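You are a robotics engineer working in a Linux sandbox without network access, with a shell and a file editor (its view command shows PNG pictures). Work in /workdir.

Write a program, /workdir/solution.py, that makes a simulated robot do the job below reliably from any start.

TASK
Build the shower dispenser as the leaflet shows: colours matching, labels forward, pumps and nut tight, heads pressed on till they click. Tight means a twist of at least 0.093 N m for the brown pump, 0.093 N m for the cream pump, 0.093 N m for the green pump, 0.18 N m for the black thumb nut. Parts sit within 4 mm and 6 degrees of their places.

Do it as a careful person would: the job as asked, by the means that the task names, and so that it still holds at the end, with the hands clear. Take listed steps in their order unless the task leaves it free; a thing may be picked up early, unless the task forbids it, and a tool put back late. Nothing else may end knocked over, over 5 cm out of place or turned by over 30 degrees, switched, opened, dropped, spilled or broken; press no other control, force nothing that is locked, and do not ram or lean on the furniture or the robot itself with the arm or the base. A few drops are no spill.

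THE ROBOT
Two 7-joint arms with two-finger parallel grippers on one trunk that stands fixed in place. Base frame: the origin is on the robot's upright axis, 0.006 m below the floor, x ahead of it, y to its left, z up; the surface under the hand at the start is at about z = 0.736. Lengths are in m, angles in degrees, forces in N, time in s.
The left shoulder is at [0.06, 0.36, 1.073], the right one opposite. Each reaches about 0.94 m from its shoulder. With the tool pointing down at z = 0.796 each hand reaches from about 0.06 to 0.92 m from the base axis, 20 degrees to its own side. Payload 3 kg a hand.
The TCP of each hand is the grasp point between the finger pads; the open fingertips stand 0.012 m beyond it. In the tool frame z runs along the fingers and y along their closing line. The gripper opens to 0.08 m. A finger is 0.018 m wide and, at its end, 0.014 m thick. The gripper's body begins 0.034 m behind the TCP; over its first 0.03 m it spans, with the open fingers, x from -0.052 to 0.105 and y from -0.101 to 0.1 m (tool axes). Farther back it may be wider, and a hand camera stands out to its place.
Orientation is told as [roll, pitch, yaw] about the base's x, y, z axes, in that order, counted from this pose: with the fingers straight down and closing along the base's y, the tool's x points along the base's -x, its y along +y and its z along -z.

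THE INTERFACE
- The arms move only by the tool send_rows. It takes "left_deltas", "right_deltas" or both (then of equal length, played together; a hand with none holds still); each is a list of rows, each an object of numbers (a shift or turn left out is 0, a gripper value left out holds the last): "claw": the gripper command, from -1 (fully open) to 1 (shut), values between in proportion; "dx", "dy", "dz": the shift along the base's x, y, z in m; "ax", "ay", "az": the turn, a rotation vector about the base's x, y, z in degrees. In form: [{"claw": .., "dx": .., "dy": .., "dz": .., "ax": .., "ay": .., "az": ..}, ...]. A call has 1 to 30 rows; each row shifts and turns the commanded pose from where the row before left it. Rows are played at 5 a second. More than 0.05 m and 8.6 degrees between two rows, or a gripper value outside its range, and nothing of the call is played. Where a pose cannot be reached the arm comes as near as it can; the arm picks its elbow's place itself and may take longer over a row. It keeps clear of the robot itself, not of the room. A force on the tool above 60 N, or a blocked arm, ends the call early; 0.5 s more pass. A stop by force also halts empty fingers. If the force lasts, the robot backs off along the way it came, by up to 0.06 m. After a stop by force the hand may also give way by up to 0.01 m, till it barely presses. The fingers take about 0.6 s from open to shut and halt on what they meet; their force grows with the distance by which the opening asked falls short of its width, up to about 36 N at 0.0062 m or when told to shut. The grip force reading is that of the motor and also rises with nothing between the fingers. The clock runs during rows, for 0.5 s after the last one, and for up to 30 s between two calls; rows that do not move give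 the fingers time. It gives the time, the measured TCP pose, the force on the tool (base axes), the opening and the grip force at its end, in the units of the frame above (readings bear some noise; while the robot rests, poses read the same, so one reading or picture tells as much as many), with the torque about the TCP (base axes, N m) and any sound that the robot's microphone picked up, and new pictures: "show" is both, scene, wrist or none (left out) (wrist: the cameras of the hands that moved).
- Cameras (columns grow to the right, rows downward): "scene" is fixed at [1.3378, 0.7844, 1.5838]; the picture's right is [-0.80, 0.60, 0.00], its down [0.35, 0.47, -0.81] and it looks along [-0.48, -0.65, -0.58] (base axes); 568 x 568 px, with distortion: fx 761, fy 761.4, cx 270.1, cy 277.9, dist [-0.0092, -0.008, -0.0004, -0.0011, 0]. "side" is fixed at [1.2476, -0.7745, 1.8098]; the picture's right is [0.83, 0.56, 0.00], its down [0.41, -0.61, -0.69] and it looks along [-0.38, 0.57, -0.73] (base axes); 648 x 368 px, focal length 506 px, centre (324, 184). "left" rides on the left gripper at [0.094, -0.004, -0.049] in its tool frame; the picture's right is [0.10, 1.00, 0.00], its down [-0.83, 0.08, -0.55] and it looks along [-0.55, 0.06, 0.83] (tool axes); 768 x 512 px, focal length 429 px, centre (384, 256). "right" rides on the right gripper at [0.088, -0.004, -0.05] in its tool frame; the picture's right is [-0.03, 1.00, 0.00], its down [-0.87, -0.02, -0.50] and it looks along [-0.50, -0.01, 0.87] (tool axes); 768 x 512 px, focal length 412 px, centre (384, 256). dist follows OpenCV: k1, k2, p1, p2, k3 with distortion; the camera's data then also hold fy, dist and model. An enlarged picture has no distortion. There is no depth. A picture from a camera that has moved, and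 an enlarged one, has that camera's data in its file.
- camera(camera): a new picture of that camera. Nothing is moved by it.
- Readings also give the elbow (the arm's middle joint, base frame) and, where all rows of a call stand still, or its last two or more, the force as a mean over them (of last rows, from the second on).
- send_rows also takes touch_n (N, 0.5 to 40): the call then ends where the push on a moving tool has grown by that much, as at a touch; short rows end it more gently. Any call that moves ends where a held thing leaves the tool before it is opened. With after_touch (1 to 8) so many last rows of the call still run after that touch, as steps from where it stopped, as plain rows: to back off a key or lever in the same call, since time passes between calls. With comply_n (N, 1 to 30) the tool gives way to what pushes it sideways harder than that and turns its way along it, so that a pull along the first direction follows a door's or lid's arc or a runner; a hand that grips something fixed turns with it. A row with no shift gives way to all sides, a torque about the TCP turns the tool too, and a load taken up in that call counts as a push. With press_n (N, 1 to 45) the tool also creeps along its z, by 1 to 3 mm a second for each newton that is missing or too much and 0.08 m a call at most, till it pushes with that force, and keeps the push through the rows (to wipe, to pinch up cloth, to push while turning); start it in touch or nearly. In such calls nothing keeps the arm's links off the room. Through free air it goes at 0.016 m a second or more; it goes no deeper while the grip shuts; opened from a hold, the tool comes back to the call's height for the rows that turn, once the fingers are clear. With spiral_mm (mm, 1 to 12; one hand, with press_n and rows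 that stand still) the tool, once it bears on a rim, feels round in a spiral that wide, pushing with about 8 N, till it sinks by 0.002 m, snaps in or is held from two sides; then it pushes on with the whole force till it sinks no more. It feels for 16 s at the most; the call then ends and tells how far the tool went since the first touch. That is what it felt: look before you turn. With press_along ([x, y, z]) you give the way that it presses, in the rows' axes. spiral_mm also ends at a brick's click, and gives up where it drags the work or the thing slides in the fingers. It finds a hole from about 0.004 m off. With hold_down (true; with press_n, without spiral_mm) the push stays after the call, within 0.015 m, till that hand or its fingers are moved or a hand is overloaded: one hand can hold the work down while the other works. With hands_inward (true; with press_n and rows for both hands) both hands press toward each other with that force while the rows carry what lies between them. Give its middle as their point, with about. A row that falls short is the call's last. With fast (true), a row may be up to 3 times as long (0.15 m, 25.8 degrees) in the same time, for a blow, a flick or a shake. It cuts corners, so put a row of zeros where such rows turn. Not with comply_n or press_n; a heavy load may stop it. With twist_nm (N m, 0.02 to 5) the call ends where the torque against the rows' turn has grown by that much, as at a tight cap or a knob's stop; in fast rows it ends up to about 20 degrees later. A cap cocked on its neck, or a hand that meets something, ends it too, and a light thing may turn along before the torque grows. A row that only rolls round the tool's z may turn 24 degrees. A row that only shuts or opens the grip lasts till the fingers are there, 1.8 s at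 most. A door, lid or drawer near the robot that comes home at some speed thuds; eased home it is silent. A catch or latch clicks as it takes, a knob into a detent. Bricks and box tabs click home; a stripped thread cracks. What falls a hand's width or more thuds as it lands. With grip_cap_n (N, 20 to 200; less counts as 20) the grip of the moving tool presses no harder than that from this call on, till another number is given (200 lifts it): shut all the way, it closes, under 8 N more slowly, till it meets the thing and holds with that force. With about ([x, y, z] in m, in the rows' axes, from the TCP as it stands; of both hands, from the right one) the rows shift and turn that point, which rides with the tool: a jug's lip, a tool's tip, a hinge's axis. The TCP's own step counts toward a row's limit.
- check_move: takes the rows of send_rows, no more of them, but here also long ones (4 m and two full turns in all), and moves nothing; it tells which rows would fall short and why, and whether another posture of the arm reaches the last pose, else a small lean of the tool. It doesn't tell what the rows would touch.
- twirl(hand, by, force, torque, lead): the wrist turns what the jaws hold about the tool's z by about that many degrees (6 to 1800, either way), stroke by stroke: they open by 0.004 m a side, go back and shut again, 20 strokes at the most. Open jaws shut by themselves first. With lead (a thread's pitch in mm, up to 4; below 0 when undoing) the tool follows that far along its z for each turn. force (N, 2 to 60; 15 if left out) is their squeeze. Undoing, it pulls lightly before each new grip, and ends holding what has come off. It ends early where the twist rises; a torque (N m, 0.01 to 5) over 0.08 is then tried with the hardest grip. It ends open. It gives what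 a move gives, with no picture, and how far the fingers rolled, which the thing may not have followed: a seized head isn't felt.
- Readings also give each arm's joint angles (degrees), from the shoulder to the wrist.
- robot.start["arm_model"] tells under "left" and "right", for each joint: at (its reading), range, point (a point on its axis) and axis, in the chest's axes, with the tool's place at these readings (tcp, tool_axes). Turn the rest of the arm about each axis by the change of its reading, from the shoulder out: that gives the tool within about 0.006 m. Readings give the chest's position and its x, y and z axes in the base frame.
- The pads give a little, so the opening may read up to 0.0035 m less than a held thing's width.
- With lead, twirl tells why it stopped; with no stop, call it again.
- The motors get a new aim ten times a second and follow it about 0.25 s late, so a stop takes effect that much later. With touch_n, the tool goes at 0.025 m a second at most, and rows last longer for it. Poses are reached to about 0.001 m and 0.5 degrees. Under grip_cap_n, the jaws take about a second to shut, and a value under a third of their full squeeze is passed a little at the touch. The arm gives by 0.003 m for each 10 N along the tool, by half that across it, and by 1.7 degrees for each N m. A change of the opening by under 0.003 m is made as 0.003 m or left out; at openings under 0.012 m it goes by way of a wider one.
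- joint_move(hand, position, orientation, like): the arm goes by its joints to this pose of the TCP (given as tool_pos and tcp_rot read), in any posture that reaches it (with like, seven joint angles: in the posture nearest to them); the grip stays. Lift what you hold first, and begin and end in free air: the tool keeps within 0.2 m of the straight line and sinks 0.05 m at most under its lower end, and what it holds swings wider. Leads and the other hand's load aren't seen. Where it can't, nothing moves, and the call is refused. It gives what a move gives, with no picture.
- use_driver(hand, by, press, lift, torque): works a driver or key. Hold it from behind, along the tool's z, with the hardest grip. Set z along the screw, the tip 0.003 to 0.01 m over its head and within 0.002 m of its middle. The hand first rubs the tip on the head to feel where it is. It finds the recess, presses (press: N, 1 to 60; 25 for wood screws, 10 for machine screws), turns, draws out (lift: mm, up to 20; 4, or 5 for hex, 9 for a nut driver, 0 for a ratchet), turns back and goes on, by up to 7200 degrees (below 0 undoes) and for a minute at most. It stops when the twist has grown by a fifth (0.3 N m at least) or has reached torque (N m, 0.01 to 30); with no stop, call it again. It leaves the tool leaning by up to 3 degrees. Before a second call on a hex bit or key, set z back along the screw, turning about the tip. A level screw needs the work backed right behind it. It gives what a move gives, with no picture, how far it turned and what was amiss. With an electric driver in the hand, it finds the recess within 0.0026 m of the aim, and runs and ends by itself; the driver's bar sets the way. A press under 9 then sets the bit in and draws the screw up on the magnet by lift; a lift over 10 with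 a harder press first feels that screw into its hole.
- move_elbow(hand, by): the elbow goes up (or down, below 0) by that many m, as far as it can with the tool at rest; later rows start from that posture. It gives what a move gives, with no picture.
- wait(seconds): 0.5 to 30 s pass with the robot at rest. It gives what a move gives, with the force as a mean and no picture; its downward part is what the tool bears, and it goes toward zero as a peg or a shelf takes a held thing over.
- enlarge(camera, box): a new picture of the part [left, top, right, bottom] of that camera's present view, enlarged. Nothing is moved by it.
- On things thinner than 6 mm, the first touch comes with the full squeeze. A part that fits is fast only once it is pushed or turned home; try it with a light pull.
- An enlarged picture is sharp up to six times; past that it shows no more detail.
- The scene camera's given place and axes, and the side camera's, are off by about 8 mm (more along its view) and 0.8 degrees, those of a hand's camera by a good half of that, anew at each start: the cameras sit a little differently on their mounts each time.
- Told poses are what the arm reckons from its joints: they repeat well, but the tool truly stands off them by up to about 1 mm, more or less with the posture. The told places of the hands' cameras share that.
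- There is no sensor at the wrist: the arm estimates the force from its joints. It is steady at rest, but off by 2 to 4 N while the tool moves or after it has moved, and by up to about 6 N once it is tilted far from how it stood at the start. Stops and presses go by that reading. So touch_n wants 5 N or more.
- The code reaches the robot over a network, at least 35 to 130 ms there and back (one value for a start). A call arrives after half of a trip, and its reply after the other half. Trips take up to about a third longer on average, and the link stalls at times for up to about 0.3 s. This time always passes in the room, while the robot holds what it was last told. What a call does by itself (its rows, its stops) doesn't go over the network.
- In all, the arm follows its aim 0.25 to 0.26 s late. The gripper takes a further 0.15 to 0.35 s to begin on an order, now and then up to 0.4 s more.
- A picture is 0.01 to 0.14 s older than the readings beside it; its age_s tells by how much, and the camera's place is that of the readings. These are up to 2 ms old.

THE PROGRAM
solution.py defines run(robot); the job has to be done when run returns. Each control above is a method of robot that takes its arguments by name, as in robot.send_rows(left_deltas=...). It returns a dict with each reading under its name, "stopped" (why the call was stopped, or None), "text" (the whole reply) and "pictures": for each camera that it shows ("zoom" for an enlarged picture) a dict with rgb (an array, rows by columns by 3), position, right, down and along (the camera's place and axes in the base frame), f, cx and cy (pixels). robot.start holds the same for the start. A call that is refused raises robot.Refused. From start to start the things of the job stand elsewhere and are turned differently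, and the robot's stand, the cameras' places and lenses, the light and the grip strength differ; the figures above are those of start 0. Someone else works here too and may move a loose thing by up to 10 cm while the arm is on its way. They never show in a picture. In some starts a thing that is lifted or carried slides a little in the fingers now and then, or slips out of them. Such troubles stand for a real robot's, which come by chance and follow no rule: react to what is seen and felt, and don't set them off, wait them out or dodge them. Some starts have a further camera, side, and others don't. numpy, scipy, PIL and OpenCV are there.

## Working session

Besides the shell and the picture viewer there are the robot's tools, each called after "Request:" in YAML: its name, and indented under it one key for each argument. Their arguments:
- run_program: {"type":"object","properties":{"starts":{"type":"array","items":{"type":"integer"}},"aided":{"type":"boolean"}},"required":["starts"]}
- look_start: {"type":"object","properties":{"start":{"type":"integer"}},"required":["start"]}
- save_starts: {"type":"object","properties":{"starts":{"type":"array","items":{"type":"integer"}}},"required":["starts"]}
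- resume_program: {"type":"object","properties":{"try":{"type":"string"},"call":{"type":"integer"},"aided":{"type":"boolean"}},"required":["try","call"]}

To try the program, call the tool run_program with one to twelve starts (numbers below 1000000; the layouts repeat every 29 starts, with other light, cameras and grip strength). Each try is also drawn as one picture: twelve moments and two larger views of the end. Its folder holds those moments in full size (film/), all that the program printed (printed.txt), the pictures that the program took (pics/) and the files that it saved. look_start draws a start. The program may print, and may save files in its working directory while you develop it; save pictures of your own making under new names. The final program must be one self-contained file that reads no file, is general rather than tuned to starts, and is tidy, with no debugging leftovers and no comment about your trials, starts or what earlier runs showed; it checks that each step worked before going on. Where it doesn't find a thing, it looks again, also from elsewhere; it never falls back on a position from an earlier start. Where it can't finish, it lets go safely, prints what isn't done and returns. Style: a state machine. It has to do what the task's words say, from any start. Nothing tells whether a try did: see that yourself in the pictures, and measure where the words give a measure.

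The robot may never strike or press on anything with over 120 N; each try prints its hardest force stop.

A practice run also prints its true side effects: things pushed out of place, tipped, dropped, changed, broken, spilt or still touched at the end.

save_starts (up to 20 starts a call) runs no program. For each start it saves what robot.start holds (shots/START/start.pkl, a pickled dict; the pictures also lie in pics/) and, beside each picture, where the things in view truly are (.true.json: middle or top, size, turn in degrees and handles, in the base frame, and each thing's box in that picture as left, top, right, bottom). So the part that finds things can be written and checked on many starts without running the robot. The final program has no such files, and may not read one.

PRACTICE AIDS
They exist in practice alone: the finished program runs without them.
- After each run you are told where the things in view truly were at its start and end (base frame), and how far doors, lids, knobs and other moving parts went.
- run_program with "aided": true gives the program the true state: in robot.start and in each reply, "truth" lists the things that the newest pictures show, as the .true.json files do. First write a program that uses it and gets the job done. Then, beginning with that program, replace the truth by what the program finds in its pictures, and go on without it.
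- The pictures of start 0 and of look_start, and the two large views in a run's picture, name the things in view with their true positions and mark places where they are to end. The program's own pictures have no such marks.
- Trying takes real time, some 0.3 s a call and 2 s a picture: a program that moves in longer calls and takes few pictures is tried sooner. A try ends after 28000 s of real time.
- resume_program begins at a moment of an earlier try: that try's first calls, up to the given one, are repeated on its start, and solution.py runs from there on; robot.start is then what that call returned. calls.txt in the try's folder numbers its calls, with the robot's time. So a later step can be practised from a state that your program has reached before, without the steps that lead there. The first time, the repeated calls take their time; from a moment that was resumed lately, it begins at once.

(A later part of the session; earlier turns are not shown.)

```bash
cd /workdir && cat src/g_job.py | head -420
```

```text
from f_plan import *
# ---------------------------------------------------------------- looking

class Eyes:
    """Takes the hands' cameras to where they see what is wanted."""

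    def __init__(self, scene, hands):
        self.scene, self.hands = scene, hands

    def survey(self, board):
        """Views of the board from above, by both hands."""
        views = []
        board = board if board[1, 0] > 0 else board @ turn(Z, 180)
        for hand, side in zip(self.hands, (1, -1)):
            for x, y in ((0.36, 0.17), (0.12, 0.17), (0.12, -0.15), (0.36, -0.15)):
                offsets = box((0, 0.07 * side, 0.14 * side), (0, 0.06, 0.12), [0])
                tools, costs = hand.aims(apply(board, offsets + [x * side, y, 0.42]), apply(board, 0.9 * x * side * X))
                costs = costs + 8 * norm(offsets)[:, None] + 0.5 * np.abs(tools[..., :3, 0] @ board[:3, 0])
                choice = hand.choose(tools.reshape(-1, 4, 4), costs.ravel())
                if choice:
                    hand.travel(*choice[1:])
                    views.append(hand.picture())
            hand.park()
        return views

    def look_at(self, points, subject=None, count=2, nearest=0.22, facing=None):
        """Views of the points from directions well apart; if normals are given, of a face with one of them."""
        target, others, views = points.mean(0), self.scene.bodies([subject]), []
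        bearing, slant, _ = box(ALL_ROUND[::3] + 30 * self.scene.random.random(), (8, 22, 36, 50, 62), [0]).T
        directions = (turn(Z, bearing) @ turn(Y, slant))[:, :3, 2]
        hidden = [np.any([body.hides(points, target + 0.3 * way, MM) for body in others], axis=0).mean()
                  for way in directions]
        costs, distances = 5 * np.array(hidden) + ((slant - 30) / 45) ** 2, nearest + np.array([0, 0.08, 0.18])
        if facing is not None:
            costs[angle(directions[:, None], facing).min(1) > 60] = np.inf
        for _ in range(count):
            choices = []
            for hand in self.hands:
                tools, leans = hand.aims((target + np.multiply.outer(distances, directions)).reshape(-1, 3), target)
                total = 0.5 * leans + np.add.outer(4 * distances, costs).reshape(-1, 1) + 0.4 * hand.parked
                choice = hand.choose(tools.reshape(-1, 4, 4), total.ravel())
                choices += [(*choice, hand)] if choice else []
            if choices:
                _, posture, tool, hand = min(choices, key=lambda choice: choice[0])
                hand.travel(posture, tool)
                views.append(hand.picture())
                costs += 3 * np.exp(-(angle(directions, views[-1].eye - target) / 40) ** 2)
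        return views

    def look_past(self, hand, target, view, count):
        """Views of a point from different sides, past what the hand holds. view is the one from where it is now."""
        scene, home, views = self.scene, hand.aim, []
        rolls, offsets = np.arange(-120, 121, 30), box(*[np.arange(-2, 3) * 0.05] * 2, (0, 0.03, 0.07))
        tools = (shift(offsets)[:, None] @ about(target, turn(Z, rolls)) @ home).reshape(-1, 4, 4)
        costs = np.add.outer(norm(offsets) / 0.06, np.abs(rolls) / 120).ravel()
        keep = np.all([view.sees(apply(home @ inverse(tools), target - drop * Z), [hand.load], 3 * MM)
                       for drop in (0, 0.01)], axis=0)
        keep = np.flatnonzero(keep)[np.argsort(costs[keep])[:150]]
        postures, able = hand.chain.solve(tools[keep], hand.posture, 25)
        able &= (hand.chain.strain(postures) < 1.2) & (hand.room(postures, scene.obstacles([hand.load])) > 8 * MM)
        tools, costs = tools[keep], np.where(able | (costs[keep] == 0), costs[keep], np.inf)
        eyes = apply(tools @ inverse(home), view.eye)
        others = scene.bodies([hand.load])
        costs[[any(body.hides(target[None], eye)[0] for body in others) for eye in eyes]] = np.inf
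        while len(views) < count and np.isfinite(costs).any():
            k = costs.argmin()
            if costs[k] > 0:
                hand.travel(postures[k], tools[k])
            views.append(hand.picture() if costs[k] > 0 else view)
            costs += 3 * np.cos(np.radians(heading(eyes - target) - heading(eyes[k] - target))) ** 2
            costs[k] = np.inf
        return views

    def gauge(self, hand):
        """Finds how a part sits in the fingers. Gives the view that showed it."""
        part, view = hand.load, hand.picture()
        others, found = self.scene.bodies([part]), []
        for rough in (False, True):
            part.pose = hand.pose @ hand.hold
            if rough:
                poses = hand.pose @ turn(Y, np.arange(-30, 31, 3)) @ hand.hold
                slips = box(np.arange(-8, 9), [0], np.arange(-4, 9)) * 1.5 * MM @ hand.pose[:3, :3].T
                part.pose = likeliest(part.shape, poses, slips, [view], others, 1.5 * MM)
            fit(part, [view], (4, 3, 2, 1, 0.7), others, PINCHED, hand.pose[:3, :3], stretch=True)
            found.append((agreement(part, [view], others) - 0.1 * rough, part.pose))
            if found[-1][0] > 0.55:
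                break
        score, place = max(found, key=lambda item: item[0])
        if score > 0.3:
            hand.hold = inverse(hand.pose) @ place
        part.pose = hand.pose @ hand.hold
        return view


# ---------------------------------------------------------------- the job

MOST_TRIES = 14
# A part has gone into its place once it is less than so many millimetres above its seat.
ENTERED = {"bottle": 4.0, "pump": 9.6, "plate": 3.5, "nut": 10.0, "head": 7.0}
# The pitch (mm) of each thread, the twist (N m) it is given, well over what counts as tight, and where it is gripped.
THREADS = {"pump": (3.0, 0.18, 13.0), "nut": (1.0, 0.33, 14.5)}
# Offsets (tool x, y) at which a part is tried when it does not go in at once.
PECKS = np.vstack([0 * X] + [ring(radius, 0, sides=sides)[np.argsort(np.arange(sides) % (sides // 2), kind="stable")]
                             for radius, sides in ((1.3, 6), (2.5, 12))]) * MM


class Job:
    """The state machine. Each state is a method that does one thing, checks it and gives the next state."""

    def __init__(self, robot):
        self.robot, self.scene = robot, Scene()
        self.hands = [Hand(robot, name, self.scene) for name in HANDS]
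        self.hands[0].other, self.hands[1].other = self.hands[::-1]
        self.eyes = Eyes(self.scene, self.hands)
        self.part = self.move = self.fresh = None
        self.to_shift, self.surveys = [], 0

    def run(self, state):
        while state:
            try:
                state = state()
            except (Trouble, self.robot.Refused) as trouble:
                print(f"Trouble: {trouble}")
                state = self.recover if state != self.finish else self.report

    @property
    def due(self):
        """The parts of the leaflet's first step that is not complete."""
        pending = [part for part in self.scene.parts.values() if not part.done]
        return [part for part in pending if STEPS.index(part.kind) == min(STEPS.index(p.kind) for p in pending)]

    # -- finding out what to do

    def survey(self):
        """Finds the board, the holder, what stands round them and the parts."""
        scene, pictures = self.scene, dict(self.robot.start["pictures"])
        self.surveys += 1
        for hand in self.hands:
            hand.slide(shift(Z * max(1.15 - hand.pose[2, 3], 0)) @ hand.pose, 0.04, claw=-0.25)
        for hand in self.hands:
            hand.park()
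        for name in pictures if self.surveys > 1 else ():
            pictures[name] = self.robot.camera(camera=name)["pictures"][name]
        board = find_board([View(picture) for picture in pictures.values()])
        views = [] if board is None else self.eyes.survey(board @ turn(Z, 8 * (self.surveys - 1)))
        found = views and find_fixture(board, views)
        if not found:
            raise Trouble("the holder and its board were not found")
        scene.furnish(*found)
        views = [scene.balance(view) for view in views]
        scene.furniture += filter(None, [find_leaflet(scene.table, views), find_basket(scene.table, views)])
        for part in scene.parts.values():
            scene.find(part, views)
        scene.read_order(views)
        for part in scene.loose():
            if part.kind == "bottle":
                scene.read_label(part, views)
        self.to_shift = [part for part in scene.loose() if boxed_in(scene, self.hands, part)]
        return self.choose

    def choose(self):
        """Picks the part to deal with next: one that is missing, one that must be shifted, or one that is due."""
        def rank(part):
            return Planner(self.scene, self.hands, part).pick_cost + part.tries // 3 * 4 - 4 * (part is self.part)

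        if self.scene.fixture is None:
            return self.survey if self.surveys < 3 else self.finish
        self.to_shift = [part for part in self.to_shift if not part.done and part.tries < MOST_TRIES // 2]
        due = [part for part in self.due if part.tries < MOST_TRIES]
        missing = [part for part in self.scene.parts.values()
                   if part.pose is None and (part in due + self.to_shift or part is self.part and part.tries < MOST_TRIES // 2
                                             or not part.tries)]
        if not due:
            return self.finish
        self.part = (missing or self.to_shift or due[:len(due) == 1] or [min(due, key=rank)])[0]
        self.part.tries += 1
        return self.search if missing else self.plan if self.part is self.fresh else self.inspect

    def search(self):
        """Looks for a missing part, first where it was last and then at whatever has not been seen yet."""
        scene, part, views = self.scene, self.part, []
        cells = apply(scene.table, box(np.arange(-0.48, 0.5, 0.02), np.arange(-0.3, 0.26, 0.02), [0.022]))
        cells = cells[scene.clearance(cells[:, None]) > 4 * MM]
        near = scene.fixture.middle if part.last_seen is None else part.last_seen
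        hope = 0.05 + np.exp(-(norm((cells - near)[:, :2]) / 0.12) ** 2)
        neighbours = norm(cells[:, None] - cells) < 0.07
        for _ in range(8):
            patch = neighbours[(neighbours @ hope).argmax()]
            patch = cells[patch & (hope > 0.3 * hope[patch].max())]
            views = views[-2:] + self.eyes.look_at(patch, nearest=0.3)
            if views and scene.find(part, views):
                return self.inspect
            for view in views[-2:]:
                hope[view.sees(cells, scene.bodies()) & (norm(cells - view.eye) < 0.45)] *= 0.2
            hope[norm(cells - patch.mean(0)) < 0.07] *= 0.3
        part.tries += 3
        raise Trouble(f"the {part.name} was not found")

    def inspect(self):
        """Looks at the part from close by, and at whatever lies round it."""
        scene, part = self.scene, self.part
        points, before = apply(part.pose, part.shape.skin[::len(part.shape.skin) // 40]), part.centre
        views = self.eyes.look_at(points[scene.clearance(points[:, None], [part]) > -MM], part)
        if not views:
            raise Trouble(f"the {part.name} cannot be looked at")
        scene.review(views, part)
        if not scene.find(part, views) or norm(part.centre - before) > 0.05:
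            return self.choose
        for _ in range(3 if part.kind == "bottle" else 0):
            doubtful = scene.read_label(part, views)
            if len(doubtful):
                views += self.eyes.look_at(apply(part.pose, ring(BOTTLE_HALF, LABEL_ROWS[0], sides=4) * scene.unit), part, 1,
                                           facing=doubtful)
        self.fresh = part
        return self.judge

    def judge(self):
        """Decides from what was seen whether the part is home, needs fastening or has to be taken up."""
        part = self.part
        beside, above, turned = self.scene.misfit(part)
        if part in self.due and part.faced and beside < 4.5 and turned < 20:
            home = above < 3 and turned < 5
            if home and (part.fastened or part.kind in ("bottle", "plate")):
                part.done = True
            elif part.kind in THREADS and above < ENTERED[part.kind] + 3 and turned < 10 and part.tries < MOST_TRIES:
                part.tries += 1
                return self.tighten
        if part in self.to_shift and part.handled and not boxed_in(self.scene, self.hands, part):
            self.to_shift.remove(part)
        return self.choose if part.handled else self.plan

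    def plan(self):
        """Works out how to bring the part nearer to its seat."""
        part, self.fresh = self.part, None
        planner = Planner(self.scene, self.hands, part)
        part.pose = planner.place
        other = None if planner.picks else hindrance(self.scene, self.hands, part)
        if other and other.tries < MOST_TRIES // 2:
            self.to_shift.insert(0, other)
            return self.choose
        self.move = planner.best(part in self.due)
        if not self.move:
            part.tries += 1
            raise Trouble(f"there is no clear way to move the {part.name}")
        return self.carry if planner.holder else self.approach

    # -- taking a part

    def approach(self):
        """Brings the open fingers near the part and makes sure that it is still there."""
        scene, part, move, hand = self.scene, self.part, self.move, self.move.hand
        if hand.width > move.opening + 3 * MM:
            hand.jaws(move.opening)
        hand.travel(move.pick_posture, shift(move.way_in[-1]) @ part.pose @ move.grip.poses)
        hand.jaws(move.opening)
        view, others = hand.picture(), scene.bodies([part])
        if view.sees(apply(part.pose, part.shape.solids[0]), others).mean() > 0.5:
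            fit(part, [view], (4, 2.5, 1.5, 1), others, NUDGED)
            if scene.credit(part, [view]) < 0.55 * part.clarity and not scene.dread(hand.pose) > 0.5:
                scene.mishaps.append(hand.pose)
                raise Trouble(f"the {part.name} is not where it was")
        return self.drag if move.purpose == "drag" else self.grasp

    def drag(self):
        """Draws a part that cannot be gripped along the board under the fingertips."""
        part, move, hand = self.part, self.move, self.move.hand
        tool, part.handled = part.pose @ move.grip.poses, True
        self.scene.mishaps.append(tool)
        hand.slide(shift(-0.012 * Z) @ tool, 0.003, touch_n=5)
        if hand.pose[2, 3] > tool[2, 3] + 3 * MM:
            raise Trouble(f"the hand met something on its way to the {part.name}")
        hand.slide(shift(move.way_out[-1]) @ hand.aim, 0.005, press_n=8 if part.kind == "plate" else 6,
                   press_along=[0, 0, -1])
        part.pose = shift(move.way_out[-1]) @ part.pose
        hand.withdraw(move.way_in)
        return self.inspect

    def grasp(self):
        """Closes the fingers on the part and lifts it clear."""
        part, move, hand = self.part, self.move, self.move.hand
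        tool, hover, part.handled, part.fastened = part.pose @ move.grip.poses, hand.aim, True, False
        if hand.slide(tool, 0.005, touch_n=7) or apart(hand.pose, tool, 2.5 * MM, 3) < 1:
            hand.jaws(0)
            if max(move.grip.widths - 6 * MM, EMPTY) < hand.width < move.grip.widths + 3 * MM:
                hand.load, hand.grip = part, move.grip
                hand.hold = shift((inverse(hand.pose) @ tool)[:3, 3] * [1, 0, 1]) @ inverse(move.grip.poses)
                if hand.withdraw(move.way_out):
                    return self.gauge
                hand.slide(tool, touch_n=15)
            hand.let_go(move.opening)
        hand.haven = hover
        self.scene.mishaps.append(tool)
        raise Trouble(f"the fingers did not get the {part.name}")

    def gauge(self):
        """Sees how the part sits in the fingers, and plans anew if that is not as meant."""
        hand = self.move.hand
        self.eyes.gauge(hand)
        return self.carry if apart(inverse(hand.hold), self.move.grip.poses, 4 * MM, 8) < 1 else self.plan

    # -- setting it down

    def carry(self):
        """Takes the part to just above where it is to go."""
        move, hand = self.move, self.move.hand
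        hand.travel(move.place_posture, shift(move.way_down[-1]) @ move.goal @ inverse(hand.hold))
        return self.aim

    def aim(self):
        """Looks once more at the part in the fingers, and at the thing that it is to go into or onto."""
        scene, part, move, hand = self.scene, self.part, self.move, self.move.hand
        view, posture = self.eyes.gauge(hand), hand.posture
        if apart(inverse(hand.hold), move.grip.poses, 6 * MM, 12) > 1:
            raise Trouble(f"the {part.name} has slid in the fingers")
        if move.purpose != "seat":
            return self.set_down
        seat, views = scene.seat(part), [view]
        if part.kind != "bottle":
            views = self.eyes.look_past(hand, scene.opening(part), view, 1 if part.kind == "pump" else 2)
        for other in views:
            other.blinds.append(Body(part.shape, other.tool @ hand.hold))
        move.goal = scene.sight_seat(part, views) @ inverse(seat) @ move.goal
        if any(other is not view for other in views):
            hand.travel(posture, shift(move.way_down[-1]) @ move.goal @ inverse(hand.hold))
            self.eyes.gauge(hand)
        return self.insert

    def set_down(self):
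        """Lowers the part onto a free spot or into the rack."""
        move, hand = self.move, self.move.hand
        tool = move.goal @ inverse(hand.hold)
        hand.slide(shift(move.way_down[-1]) @ tool)
        hand.slide(shift(-MM * Z) @ tool, 0.004, touch_n=6)
        if hand.pose[2, 3] > tool[2, 3] + 7 * MM:
            self.scene.mishaps.append(tool)
            raise Trouble(f"the {self.part.name} met something on its way down")
        return self.release

    def insert(self):
        """Lowers the part into its seat; where it does not go in, feels round for the opening."""
        scene, part, move, hand = self.scene, self.part, self.move, self.move.hand
        tool = move.goal @ inverse(hand.hold)
        height = move.way_down[-1, 2]
        for offset in apply(turn(Z, heading(np.cross(tool[:3, 1], Z))), PECKS):
            hand.slide(shift(offset + height * Z) @ tool)
            hand.slide(shift(offset - 4 * MM * Z) @ tool, 0.003, touch_n=6)
            if scene.misfit(part)[1] < ENTERED[part.kind]:
                return self.press if part.kind == "head" else self.release
            hand.slide(shift(3 * MM * Z) @ hand.aim)
            height = hand.aim[2, 3] - tool[2, 3]
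        scene.mishaps.append(tool)
        raise Trouble(f"the {part.name} does not go into its place")

    def press(self):
        """Pushes a head onto its stem till it clicks."""
        hand = self.move.hand
        for force in (20, 32, 45):
            hand.rows(np.zeros(6), 12, press_n=force, press_along=[0, 0, -1])
            self.part.fastened = "click" in hand.text
            if self.part.fastened:
                break
        return self.release

    def release(self):
        """Opens the fingers and draws them back."""
        part, move, hand = self.part, self.move, self.move.hand
        hand.let_go(move.grip.widths + 8 * MM)
        if not hand.withdraw(move.way_back):
            raise Trouble(f"the hand was held back on its way from the {part.name}")
        return self.tighten if move.purpose == "seat" and part.kind in THREADS else self.inspect

    def tighten(self):
        """Screws a pump or the nut down from above till the twist rises."""
        scene, part = self.scene, self.part
        lead, torque, height = THREADS[part.kind]
        opening, rise = np.ptp(part.shape.solids[0][:, 0]) + 0.012, np.array([0.05 * Z])
        tools = shift(part.pose[:3, 3] + height * scene.unit * Z) @ turn(Z, ALL_ROUND) @ pose(TOOL_DOWN)
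        choices = []
        for hand in self.hands:
            postures, costs = hand.reach_along(tools, [rise], scene.obstacles([part]))
            costs += np.abs(postures[:, 6] - (hand.chain.low + hand.chain.high)[6] / 2) + 0.4 * hand.parked
            choices.append((costs.min(), hand, postures[costs.argmin()], tools[costs.argmin()]))
        cost, hand, posture, tool = min(choices, key=lambda choice: choice[0])
        if cost == np.inf:
            raise Trouble(f"no hand reaches the {part.name} from above")
        hand.travel(posture, shift(rise[0]) @ tool)
        hand.jaws(opening)
        before = part.centre
        fit(part, [hand.picture()], (4, 2.5, 1.5, 1), scene.bodies([part]), SHIFTED)
        if not hand.slide(shift(part.centre - before) @ tool, 0.005, touch_n=7):
            raise Trouble(f"the fingers met something on their way to the {part.name}")
        floor = scene.seat(part)[2, 3] + (height - 2) * scene.unit
        left = 360 * max(hand.pose[2, 3] - floor, 0) / (lead * MM) + 180
        part.fastened = False
        while left > 30 and not part.fastened:
            reply = self.robot.twirl(hand=hand.name, by=float(min(left, 1800)), force=20, torque=torque, lead=lead)
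            hand.note(reply)
            part.fastened = "rose" in hand.stopped
            left = 0 if hand.stopped else left - max(reply["fingers rolled"], 90)
        part.pose = shift(hand.pose[:3, 3] - height * scene.unit * Z)
        hand.jaws(opening)
        hand.withdraw(rise)
        return self.inspect

    # -- when things go wrong, and the end

    def recover(self):
        """Takes the hands back to free air after a step has failed."""
        self.fresh = None
        for hand in self.hands:
            haven, hand.haven = hand.haven, None
            if haven is not None and apart(hand.pose, haven, 3 * MM, 3) > 1:
                hand.slide(haven, touch_n=20)
        if any(hand.load for hand in self.hands):
            self.part.tries += 1
            return self.gauge if self.part.tries % 4 else self.put_down
        return self.choose

    def put_down(self):
        """Lowers what a hand holds till it rests, and lets go."""
```

```bash
cd /workdir && sed -n 420,440p src/g_job.py; cat tools/build.py; cat src/e_arm.py
```

```text
        """Lowers what a hand holds till it rests, and lets go."""
        for hand in self.hands:
            if hand.load:
                hand.haven = hand.aim
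                hand.slide(shift(-Z * self.scene.lift(hand.load)) @ hand.aim, 0.004, touch_n=6)
                hand.let_go(hand.width + 0.01)
        return self.recover

    def finish(self):
        for hand in self.hands:
            hand.park()
        return self.report

    def report(self):
        pending = [part.name for part in self.scene.parts.values() if not part.done]
        print("Not done: " + (", ".join(pending) or "anything") if pending or not self.scene.parts else "The dispenser is built.")


def run(robot):
    job = Job(robot)
    job.run(job.survey)
import glob,sys,re
parts=[re.sub(r'\Afrom \w+ import \*\n','',open(f).read()).strip('\n') for f in sorted(glob.glob('/workdir/src/[a-z]_*.py'))]
s='\n\n\n'.join(parts)+'\n'
if 'dev' in sys.argv: s+='\n\n'+open('/workdir/dev/dj.py').read()
open('/workdir/solution.py','w').write(s); print(len(s.splitlines()),'lines')
from d_scene import *
# ---------------------------------------------------------------- the arms

TOOL_DOWN = np.diag([-1.0, 1.0, -1.0])
WIDEST, EMPTY = 0.08, 0.8 * MM


class Trouble(Exception):
    """A step did not work out; the state machine decides how to go on."""


def balls(radius, xs, ys, zs):
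    centres = box(xs, ys, zs)
    return np.c_[centres, np.full(len(centres), radius)] * MM


# Balls (x, y, z, radius) that fill one finger, counted from its pad, and the gripper's body, in tool axes.
FINGER = np.vstack([balls(3, (-6.3, 0, 6.3), (3, 7.3, 11.7), (9.3, 3, -3)), balls(7, (-4, 4), [17.3], [-28])]
                   + [balls(4.5, (-5.5, 0, 5.5), [y], [z]) for y, z in ((12, -9), (15.5, -15), (19, -21))])
PALM = np.vstack([balls(10, (-9, 9), np.linspace(-89, 89, 15), [-44]), balls(22, [0], np.linspace(-80, 80, 11), [-60]),
                  balls(28, [0], np.linspace(-76, 76, 7), (-84, -106)), balls(9, [-44], (-9, 9), (-56, -67, -78)),
                  balls(25, [100], [0], [-68])]
                 + [balls(11, [x], [0], [z]) for x, z in ((38, -92), (53, -86), (68, -80))])
WRIST = np.vstack([balls(47, [0], [0], (-145, -170, -195, -220)), balls(25, (-15, 15), (50, 78), [-137]),
                   balls(20, (-26, 26), (-15, 15), [-128]), balls(15, [0], (-58, -82), [-124])])


def pads(width):
    return [(FINGER + [0, width / 2, 0, 0]) * [1, side, 1, 1] for side in (-1, 1)]


def tool_room(tools, widths, obstacles):
    """The gap between the gripper, at each of these poses, and the obstacles."""
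    room = np.full(len(tools), Obstacles.FAR)
    groups = [(PALM, 0, 1.5 * MM), (FINGER, 1, 0), (FINGER * [1, -1, 1, 1], -1, 0), (WRIST, 0, 4 * MM)]
    for group, side, allowance in groups:
        hopeful = room > -2 * MM
        places = (tools @ shift(np.multiply.outer(widths, side * Y / 2)))[hopeful]
        room[hopeful] = np.minimum(room[hopeful], obstacles.gaps(apply(places, group[:, :3]), group[:, 3] + allowance))
    return room


class Chain:
    """The kinematics of one arm, for many postures at once."""

    def __init__(self, model, chest):
        self.at = np.radians(model["at"])
        self.low, self.high = np.radians(model["range"]).T
        self.points, self.axes = apply(chest, model["point"]), unit(model["axis"]) @ chest[:3, :3].T
        self.tool = chest @ pose(Rotation.from_matrix(np.transpose(model["tool_axes"])).as_matrix(), model["tcp"])
        self.twists = np.zeros((7, 4, 4))
        self.twists[:, :3, :3] = np.cross(np.eye(3), self.axes[:, None])
        self.twists[:, :3, 3] = np.cross(self.points, self.axes)
        self.squares = self.twists @ self.twists
        self.rest = np.radians([0, 20, 0, 95, 0, 70, -45])
        shoulder, upper, elbow, wrist = self.points[1:5]
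        forearm = self.axes[4] * np.sign(self.axes[4] @ (wrist - elbow))
        limbs = [(1, shoulder + k * (upper - shoulder), 0.08 - 0.03 * k) for k in (0, 0.25, 0.5, 0.75)]
        limbs += [(3, elbow + k * self.axes[3], 0.057) for k in (-0.06, -0.02, 0.02, 0.06)]
        limbs += [(3, wrist - k * forearm, 0.06) for k in (0.33, 0.28, 0.23)]
        limbs += [(joint, (elbow + end) / 2, 0.057)
                  for joint, end in ((2, upper + 0.25 * (shoulder - upper)), (3, wrist - 0.3 * forearm))]
        limbs += [(4, wrist + k * self.axes[5], 0.052) for k in (-0.012, 0.02, 0.052, 0.084)]
        limbs += [(4, wrist - back * forearm + k * self.axes[5], 0.045)
                  for back, k in ((0.18, 0.05), (0.13, 0.075), (0.07, 0.085))]
        self.limb_joints, self.limb_centres, self.limb_radii = (np.array(column) for column in zip(*limbs))

    def links(self, postures):
        change = (np.atleast_2d(postures) - self.at)[..., None, None]
        links = np.eye(4) + np.sin(change) * self.twists + (1 - np.cos(change)) * self.squares
        for joint in range(1, 7):
            links[:, joint] = links[:, joint - 1] @ links[:, joint]
        return links

    def forward(self, postures):
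        return self.links(postures)[:, -1] @ self.tool

    def limbs(self, postures):
        links = self.links(postures)[:, self.limb_joints]
        return (links[..., :3, :3] @ self.limb_centres[..., None])[..., 0] + links[..., :3, 3]

    def jacobian(self, postures):
        links = self.links(postures)
        tools = links[:, -1] @ self.tool
        axes = np.einsum("njab,jb->nja", links[..., :3, :3], self.axes)
        points = np.einsum("njab,jb->nja", links[..., :3, :3], self.points) + links[..., :3, 3]
        return tools, np.concatenate([np.cross(axes, tools[:, None, :3, 3] - points), axes], 2).transpose(0, 2, 1)

    def solve(self, goals, postures, rounds=12, liking=None):
        """Postures near the given ones (drawn towards liking) for these tool poses, and which are reached."""
        postures = np.array(np.broadcast_to(postures, (len(goals), 7)))
        for k in range(rounds):
            tools, jacobian = self.jacobian(postures)
            error = difference(tools, goals)[..., None]
            drift = np.zeros_like(postures)
            if liking is not None and k < rounds - 6:
                drift = (liking - postures) * [0, 0.2, 0.4, 0.1, 0.25, 0.1, 0]
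                drift += 0.8 * (np.clip(postures, self.low + 0.4, self.high - 0.4) - postures)
            elif np.abs(error).max(initial=0) < 1e-4:
                break
            back = jacobian.transpose(0, 2, 1)
            step = drift + (back @ np.linalg.solve(jacobian @ back + 4e-4 * np.eye(6),
                                                   error - jacobian @ drift[..., None]))[..., 0]
            step *= 0.5 / np.maximum(np.abs(step).max(1, keepdims=True), 0.5)
            postures = np.clip(postures + step, self.low + 0.06, self.high - 0.06)
        return postures, norm(error[..., 0]) < 1e-3

    def postures_for(self, goals, swivel=0.0):
        """A natural posture for each tool pose, with the elbow swung out by about swivel radians."""
        seeds = np.tile(self.rest, (len(goals), 1))
        wrists = goals[:, :3, 3] - 0.2 * goals[:, :3, 2] - self.points[0]
        seeds[:, 0] = np.radians(heading(wrists)) * self.axes[0, 2] - 0.8 * swivel
        seeds[:, 2] = swivel
        tools, jacobian = self.jacobian(seeds)
        local = np.swapaxes(tools[:, :3, :3], 1, 2) @ goals[:, :3, :3]
        roll = np.arctan2(local[:, 1, 0] - local[:, 0, 1], local[:, 0, 0] + local[:, 1, 1])
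        seeds[:, 6] += roll * (jacobian[:, 3:, 6] * tools[:, :3, 2]).sum(1)
        return self.solve(goals, seeds, 22, seeds)

    def strain(self, postures):
        """How awkward postures are: 0 for easy ones, above 1 near a joint's stop or a singularity."""
        postures = np.atleast_2d(postures)
        jacobian = self.jacobian(postures)[1] * np.array([1, 1, 1, 0.4, 0.4, 0.4])[:, None]
        agility = np.sqrt(np.abs(np.linalg.eigvalsh(jacobian @ jacobian.transpose(0, 2, 1))[:, 0]))
        spare = np.minimum(postures - self.low, self.high - postures).min(1)
        stretched = np.clip((0.75 - postures[:, 3]) / 0.17, 0, None)
        return (0.025 / (agility + 1e-6)) ** 2 + (0.1 / np.maximum(spare, 1e-3)) ** 2 + stretched ** 2


class Hand:
    """One arm with its gripper and camera."""

    def __init__(self, robot, name, scene):
        start = robot.start
        self.robot, self.name, self.scene, self.other = robot, name, scene, None
        self.chain = Chain(start["arm_model"][name], pose(np.transpose(start["chest axes"]), start["chest position"]))
        self.load = self.hold = self.grip = None
        self.note(start)
        self.haven, self.mount = self.pose, Mount()
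        self.lens = inverse(self.pose) @ View(start["pictures"][name]).told
        self.berth = pose(TOOL_DOWN, self.chain.points[0] * [1, 1.65, 1] + [0.33, 0, 0.12])

    # -- calls

    def note(self, reply, aim=None):
        """Takes in the readings of a call. aim is the pose that the arm is told to hold, where that is known."""
        def read(key):
            return np.array(reply[f"{self.name}_{key}"], float)

        self.pose = pose(Rotation.from_euler("xyz", read("tcp_rot"), degrees=True).as_matrix() @ TOOL_DOWN,
                         read("tool_pos"))
        self.aim = self.pose if aim is None or apart(aim, self.pose, 3 * MM, 2.5) > 1 else aim
        self.posture, self.width = np.radians(read("joint angles")), float(read("gripper_width"))
        self.stopped, self.text = reply["stopped"] or "", reply["text"]
        if self.load:
            self.load.pose = self.pose @ self.hold
            if self.width < EMPTY or "left the tool" in self.stopped:
                part, self.load = self.load, None
                part.lose()
                raise Trouble(f"the {part.name} slipped out of the fingers")

    def rows(self, step, count, claw=None, **options):
        """Plays one step, a shift and a rotation vector, cut into so many rows."""
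        row = dict(zip(("dx", "dy", "dz", "ax", "ay", "az"), (np.r_[step[:3], np.degrees(step[3:])] / count).tolist()))
        if claw is not None:
            row["claw"] = float(np.clip(claw, -1, 1))
        reply = self.robot.send_rows(**{f"{self.name}_deltas": [row] * count}, **options)
        if reply["stopped"]:
            gone = reply[f"{self.name}_tool_pos"] - self.aim[:3, 3]
            step = step * (gone @ step[:3]) / (step[:3] @ step[:3] + 1e-12)
        unsure = "press_n" in options or "measured" in (reply["stopped"] or "")
        self.note(reply, None if unsure else nudged(self.aim, step))

    def slide(self, goal, pace=0.02, **options):
        """Goes straight to a pose, pace metres a row. Tells whether it went all the way."""
        step, count = difference(self.aim, goal), len(line(self.aim, goal, pace, 7))
        for batch in np.array_split(range(count), (count + 29) // 30):
            self.rows(step * len(batch) / count, len(batch), **options)
            if self.stopped:
                return False
        return True

    def withdraw(self, way):
        """Goes to free air by these offsets from where the tool is. Tells whether nothing held it back."""
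        stops = shift(way) @ self.aim
        self.haven = stops[-1]
        return all(self.slide(stop, touch_n=15) for stop in stops)

    def jaws(self, width):
        self.rows(np.zeros(6), 2, claw=1 - 2 * width / WIDEST)

    def let_go(self, width):
        self.load = None
        self.jaws(width)

    def swing_to(self, posture, goal=None):
        goal = self.chain.forward(posture)[0] if goal is None else goal
        with warnings.catch_warnings(action="ignore"):
            angles = Rotation.from_matrix(goal[:3, :3] @ TOOL_DOWN).as_euler("xyz", degrees=True)
        self.haven = None
        self.note(self.robot.joint_move(hand=self.name, position=goal[:3, 3].tolist(), orientation=angles.tolist(),
                                        like=np.degrees(posture).tolist()), goal)
        if self.stopped:
            raise Trouble(f"the {self.name} arm was stopped: {self.stopped}")
        self.haven = self.aim

    def picture(self):
        picture = self.robot.camera(camera=self.name)["pictures"][self.name]
        return self.scene.balance(View(picture, self.mount, self.pose, self.width))

    # -- room

    def bulk(self, postures):
        """Balls that fill the whole arm at these postures: their centres and radii."""
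        tool = np.vstack([WRIST[:4], balls(50, [0], (-65, 0, 65), [-80]), balls(35, [90], [0], [-72]),
                          balls(35, [0], (-35, 35), [-15])])
        centres = np.concatenate([self.chain.limbs(postures), apply(self.chain.forward(postures), tool[:, :3])], 1)
        return centres, np.r_[self.chain.limb_radii, tool[:, 3]]

    def limb_room(self, postures, obstacles):
        return obstacles.gaps(self.chain.limbs(postures)[:, 2:], self.chain.limb_radii[2:] + 3 * MM)

    def room(self, postures, obstacles):
        """The gap that the arm and its load leave to the obstacles and to the other arm."""
        tools = self.chain.forward(postures)
        room = np.minimum(tool_room(tools, self.width, obstacles), self.limb_room(postures, obstacles))
        if self.load:
            skin = self.load.shape.skin
            room = np.minimum(room, obstacles.gaps(apply(tools @ self.hold, skin[::len(skin) // 150 + 1]), 0.0))
        (mine, radii), (theirs, others) = self.bulk(postures), self.other.bulk(self.other.posture)
        between = norm(mine[:, :, None] - theirs[0]) - radii[:, None] - others
        return np.minimum(room, between.min((1, 2)) - 0.03)

    def near(self, tools):
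        return norm(tools[:, :3, 3] - 0.207 * tools[:, :3, 2] - self.chain.points[0]) < 0.81

    def reach(self, tools, obstacles):
        """For each tool pose, a posture whose limbs are clear, and its cost: infinite where there is none."""
        postures, costs = np.tile(self.chain.rest, (len(tools), 1)), np.full(len(tools), np.inf)
        hopeful = self.near(tools)
        cramped = np.zeros(len(tools), bool)
        for swivel in (0.0, -0.9, 0.9, -0.45, 0.45, -1.6, 1.6):
            todo = np.flatnonzero((hopeful if abs(swivel) in (0, 0.9) else cramped) & (costs > 0.7))
            if len(todo):
                found, reached = self.chain.postures_for(tools[todo], swivel)
                strain, room = self.chain.strain(found), self.limb_room(found, obstacles)
                cost = strain + 0.1 * abs(swivel) + 0.05 * found[:, 4] ** 2 + 2.5 * (1 - room / Obstacles.FAR) ** 2
                cramped[todo] |= reached & (room < Obstacles.FAR)
                better = reached & (strain < 1.2) & (room > 3 * MM) & (cost < costs[todo])
                postures[todo[better]], costs[todo[better]] = found[better], cost[better]
        return postures, costs

    def reach_along(self, tools, ways, obstacles):
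        """Like reach(), where the arm must also go each of these ways. Gives the postures at the first way's end."""
        postures, costs = self.reach(tools, obstacles)
        able, ends = np.flatnonzero(np.isfinite(costs)), postures.copy()
        for way in ways[::-1] if len(able) else ():
            moved = postures[able]
            for offset in along(np.broadcast_to(way, (len(tools),) + way.shape[-2:])[able], 0.04)[1:]:
                moved, reached = self.chain.solve(shift(offset) @ tools[able], moved)
                easy = reached & (self.chain.strain(moved) < 1.5) & (self.limb_room(moved, obstacles) > 3 * MM)
                costs[able[~easy]] = np.inf
            ends[able] = moved
        return ends, costs

    # -- travel

    def route(self, target, obstacles):
        """Postures to swing through, in turn, to reach the target posture with nothing in the way."""
        ends = np.array([self.posture, target])
        end_room, tools = self.room(ends, obstacles), self.chain.forward(ends)

        def clear(a, b):
            way = np.linspace(a, b, int(np.abs(b - a) @ [0.8, 0.8, 0.7, 0.6, 0.3, 0.3, 0.15] / 0.025) + 2)
            from_ends = np.abs(way[:, None] - ends).max(2)
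            needed = np.minimum((end_room - 2 * MM + 0.05 * from_ends).min(1), 0.9 * Obstacles.FAR)
            return all((self.room(way[k::4], obstacles) >= needed[k::4]).all() for k in (2, 0, 1, 3) if k < len(way))

        if clear(*ends):
            return [target]
        for height in tools[:, 2, 3].max() + np.array([0.0, 0.05, 0.12, 0.2, 0.3]):
            raised = tools.copy()
            raised[:, 2, 3] = height
            first, second = self.chain.solve(raised, ends)[0]
            for stops in ([first], [second], [first, second]):
                if all(clear(a, b) for a, b in zip([ends[0]] + stops, stops + [target])):
                    return stops + [target]
        trees = [[(ends[0], [])], [(ends[1], [])]]
        for attempt in range(240):
            grown, waiting = trees[attempt % 2], trees[1 - attempt % 2]
            stop = ends[0] + self.scene.random.random(7) * (ends[1] - ends[0]) + self.scene.random.normal(size=7) * 0.3
            stop[1] -= 0.4 * self.scene.random.random()
            stop = np.clip(stop, self.chain.low + 0.2, self.chain.high - 0.2)
            parent, trail = min(grown, key=lambda node: norm(node[0] - stop))
            if stop[3] > 0.6 and clear(parent, stop):
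                grown.append((stop, trail + [stop]))
                partner, rest = min(waiting, key=lambda node: norm(node[0] - stop))
                if clear(stop, partner):
                    stops = trail + [stop] + rest[::-1]
                    return (stops[::-1] if attempt % 2 else stops) + [target]
        raise Trouble(f"the {self.name} arm finds no clear way")

    def travel(self, target, goal=None):
        """Takes the arm through free air to a posture, whose tool pose is goal."""
        if goal is not self.berth and not self.other.load:
            self.other.park()
        legs, last = [], self.posture
        for stop in self.route(target, self.scene.obstacles(without=[self.load])):
            count = int((np.abs(stop - last) / [0.8, 0.8, 0.8, 0.8, 1.0, 1.0, 2.5]).max()) + 1
            legs += list(np.linspace(last, stop, count + 1)[1:])
            last = stop
        for leg in legs[:-1]:
            self.swing_to(leg)
        self.swing_to(target, goal)

    def choose(self, tools, costs, margin=0.015):
        """The best of these tool poses to go to: its whole cost, its posture and the pose; or None."""
        obstacles = self.scene.obstacles(without=[self.load])
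        keep = np.flatnonzero(np.isfinite(costs) & self.near(tools))
        keep = keep[np.argsort(costs[keep])[:400]]
        keep = keep[tool_room(tools[keep], self.width, obstacles) > margin]
        postures, strain = self.reach(tools[keep], obstacles)
        total = costs[keep] + strain + 0.12 * np.abs(postures - self.posture).max(1, initial=0)
        if not np.isfinite(total).any():
            return None
        return total.min(), postures[total.argmin()], tools[keep[total.argmin()]]

    def aims(self, eyes, target):
        """Tool poses that point the camera from each eye at the target, rolled in twelve ways, and their costs."""
        cameras = frame(target - np.atleast_2d(eyes), [0.6, 0.79, 0.1], eyes)[:, None] @ turn(Z, np.arange(0, 360, 30))
        tools = cameras @ inverse(self.lens @ self.mount.pose)
        lean = angle(tools[..., :3, 2], -Z)
        return tools, np.where(lean < 75, (lean / 70) ** 2, np.inf)

    @property
    def parked(self):
        return norm(self.pose[:3, 3] - self.berth[:3, 3]) < 0.02

    def park(self):
        """Takes the arm up and to its own side, out of the other's way."""
        if not self.parked:
            self.travel(self.chain.postures_for(self.berth[None])[0][0], self.berth)
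```

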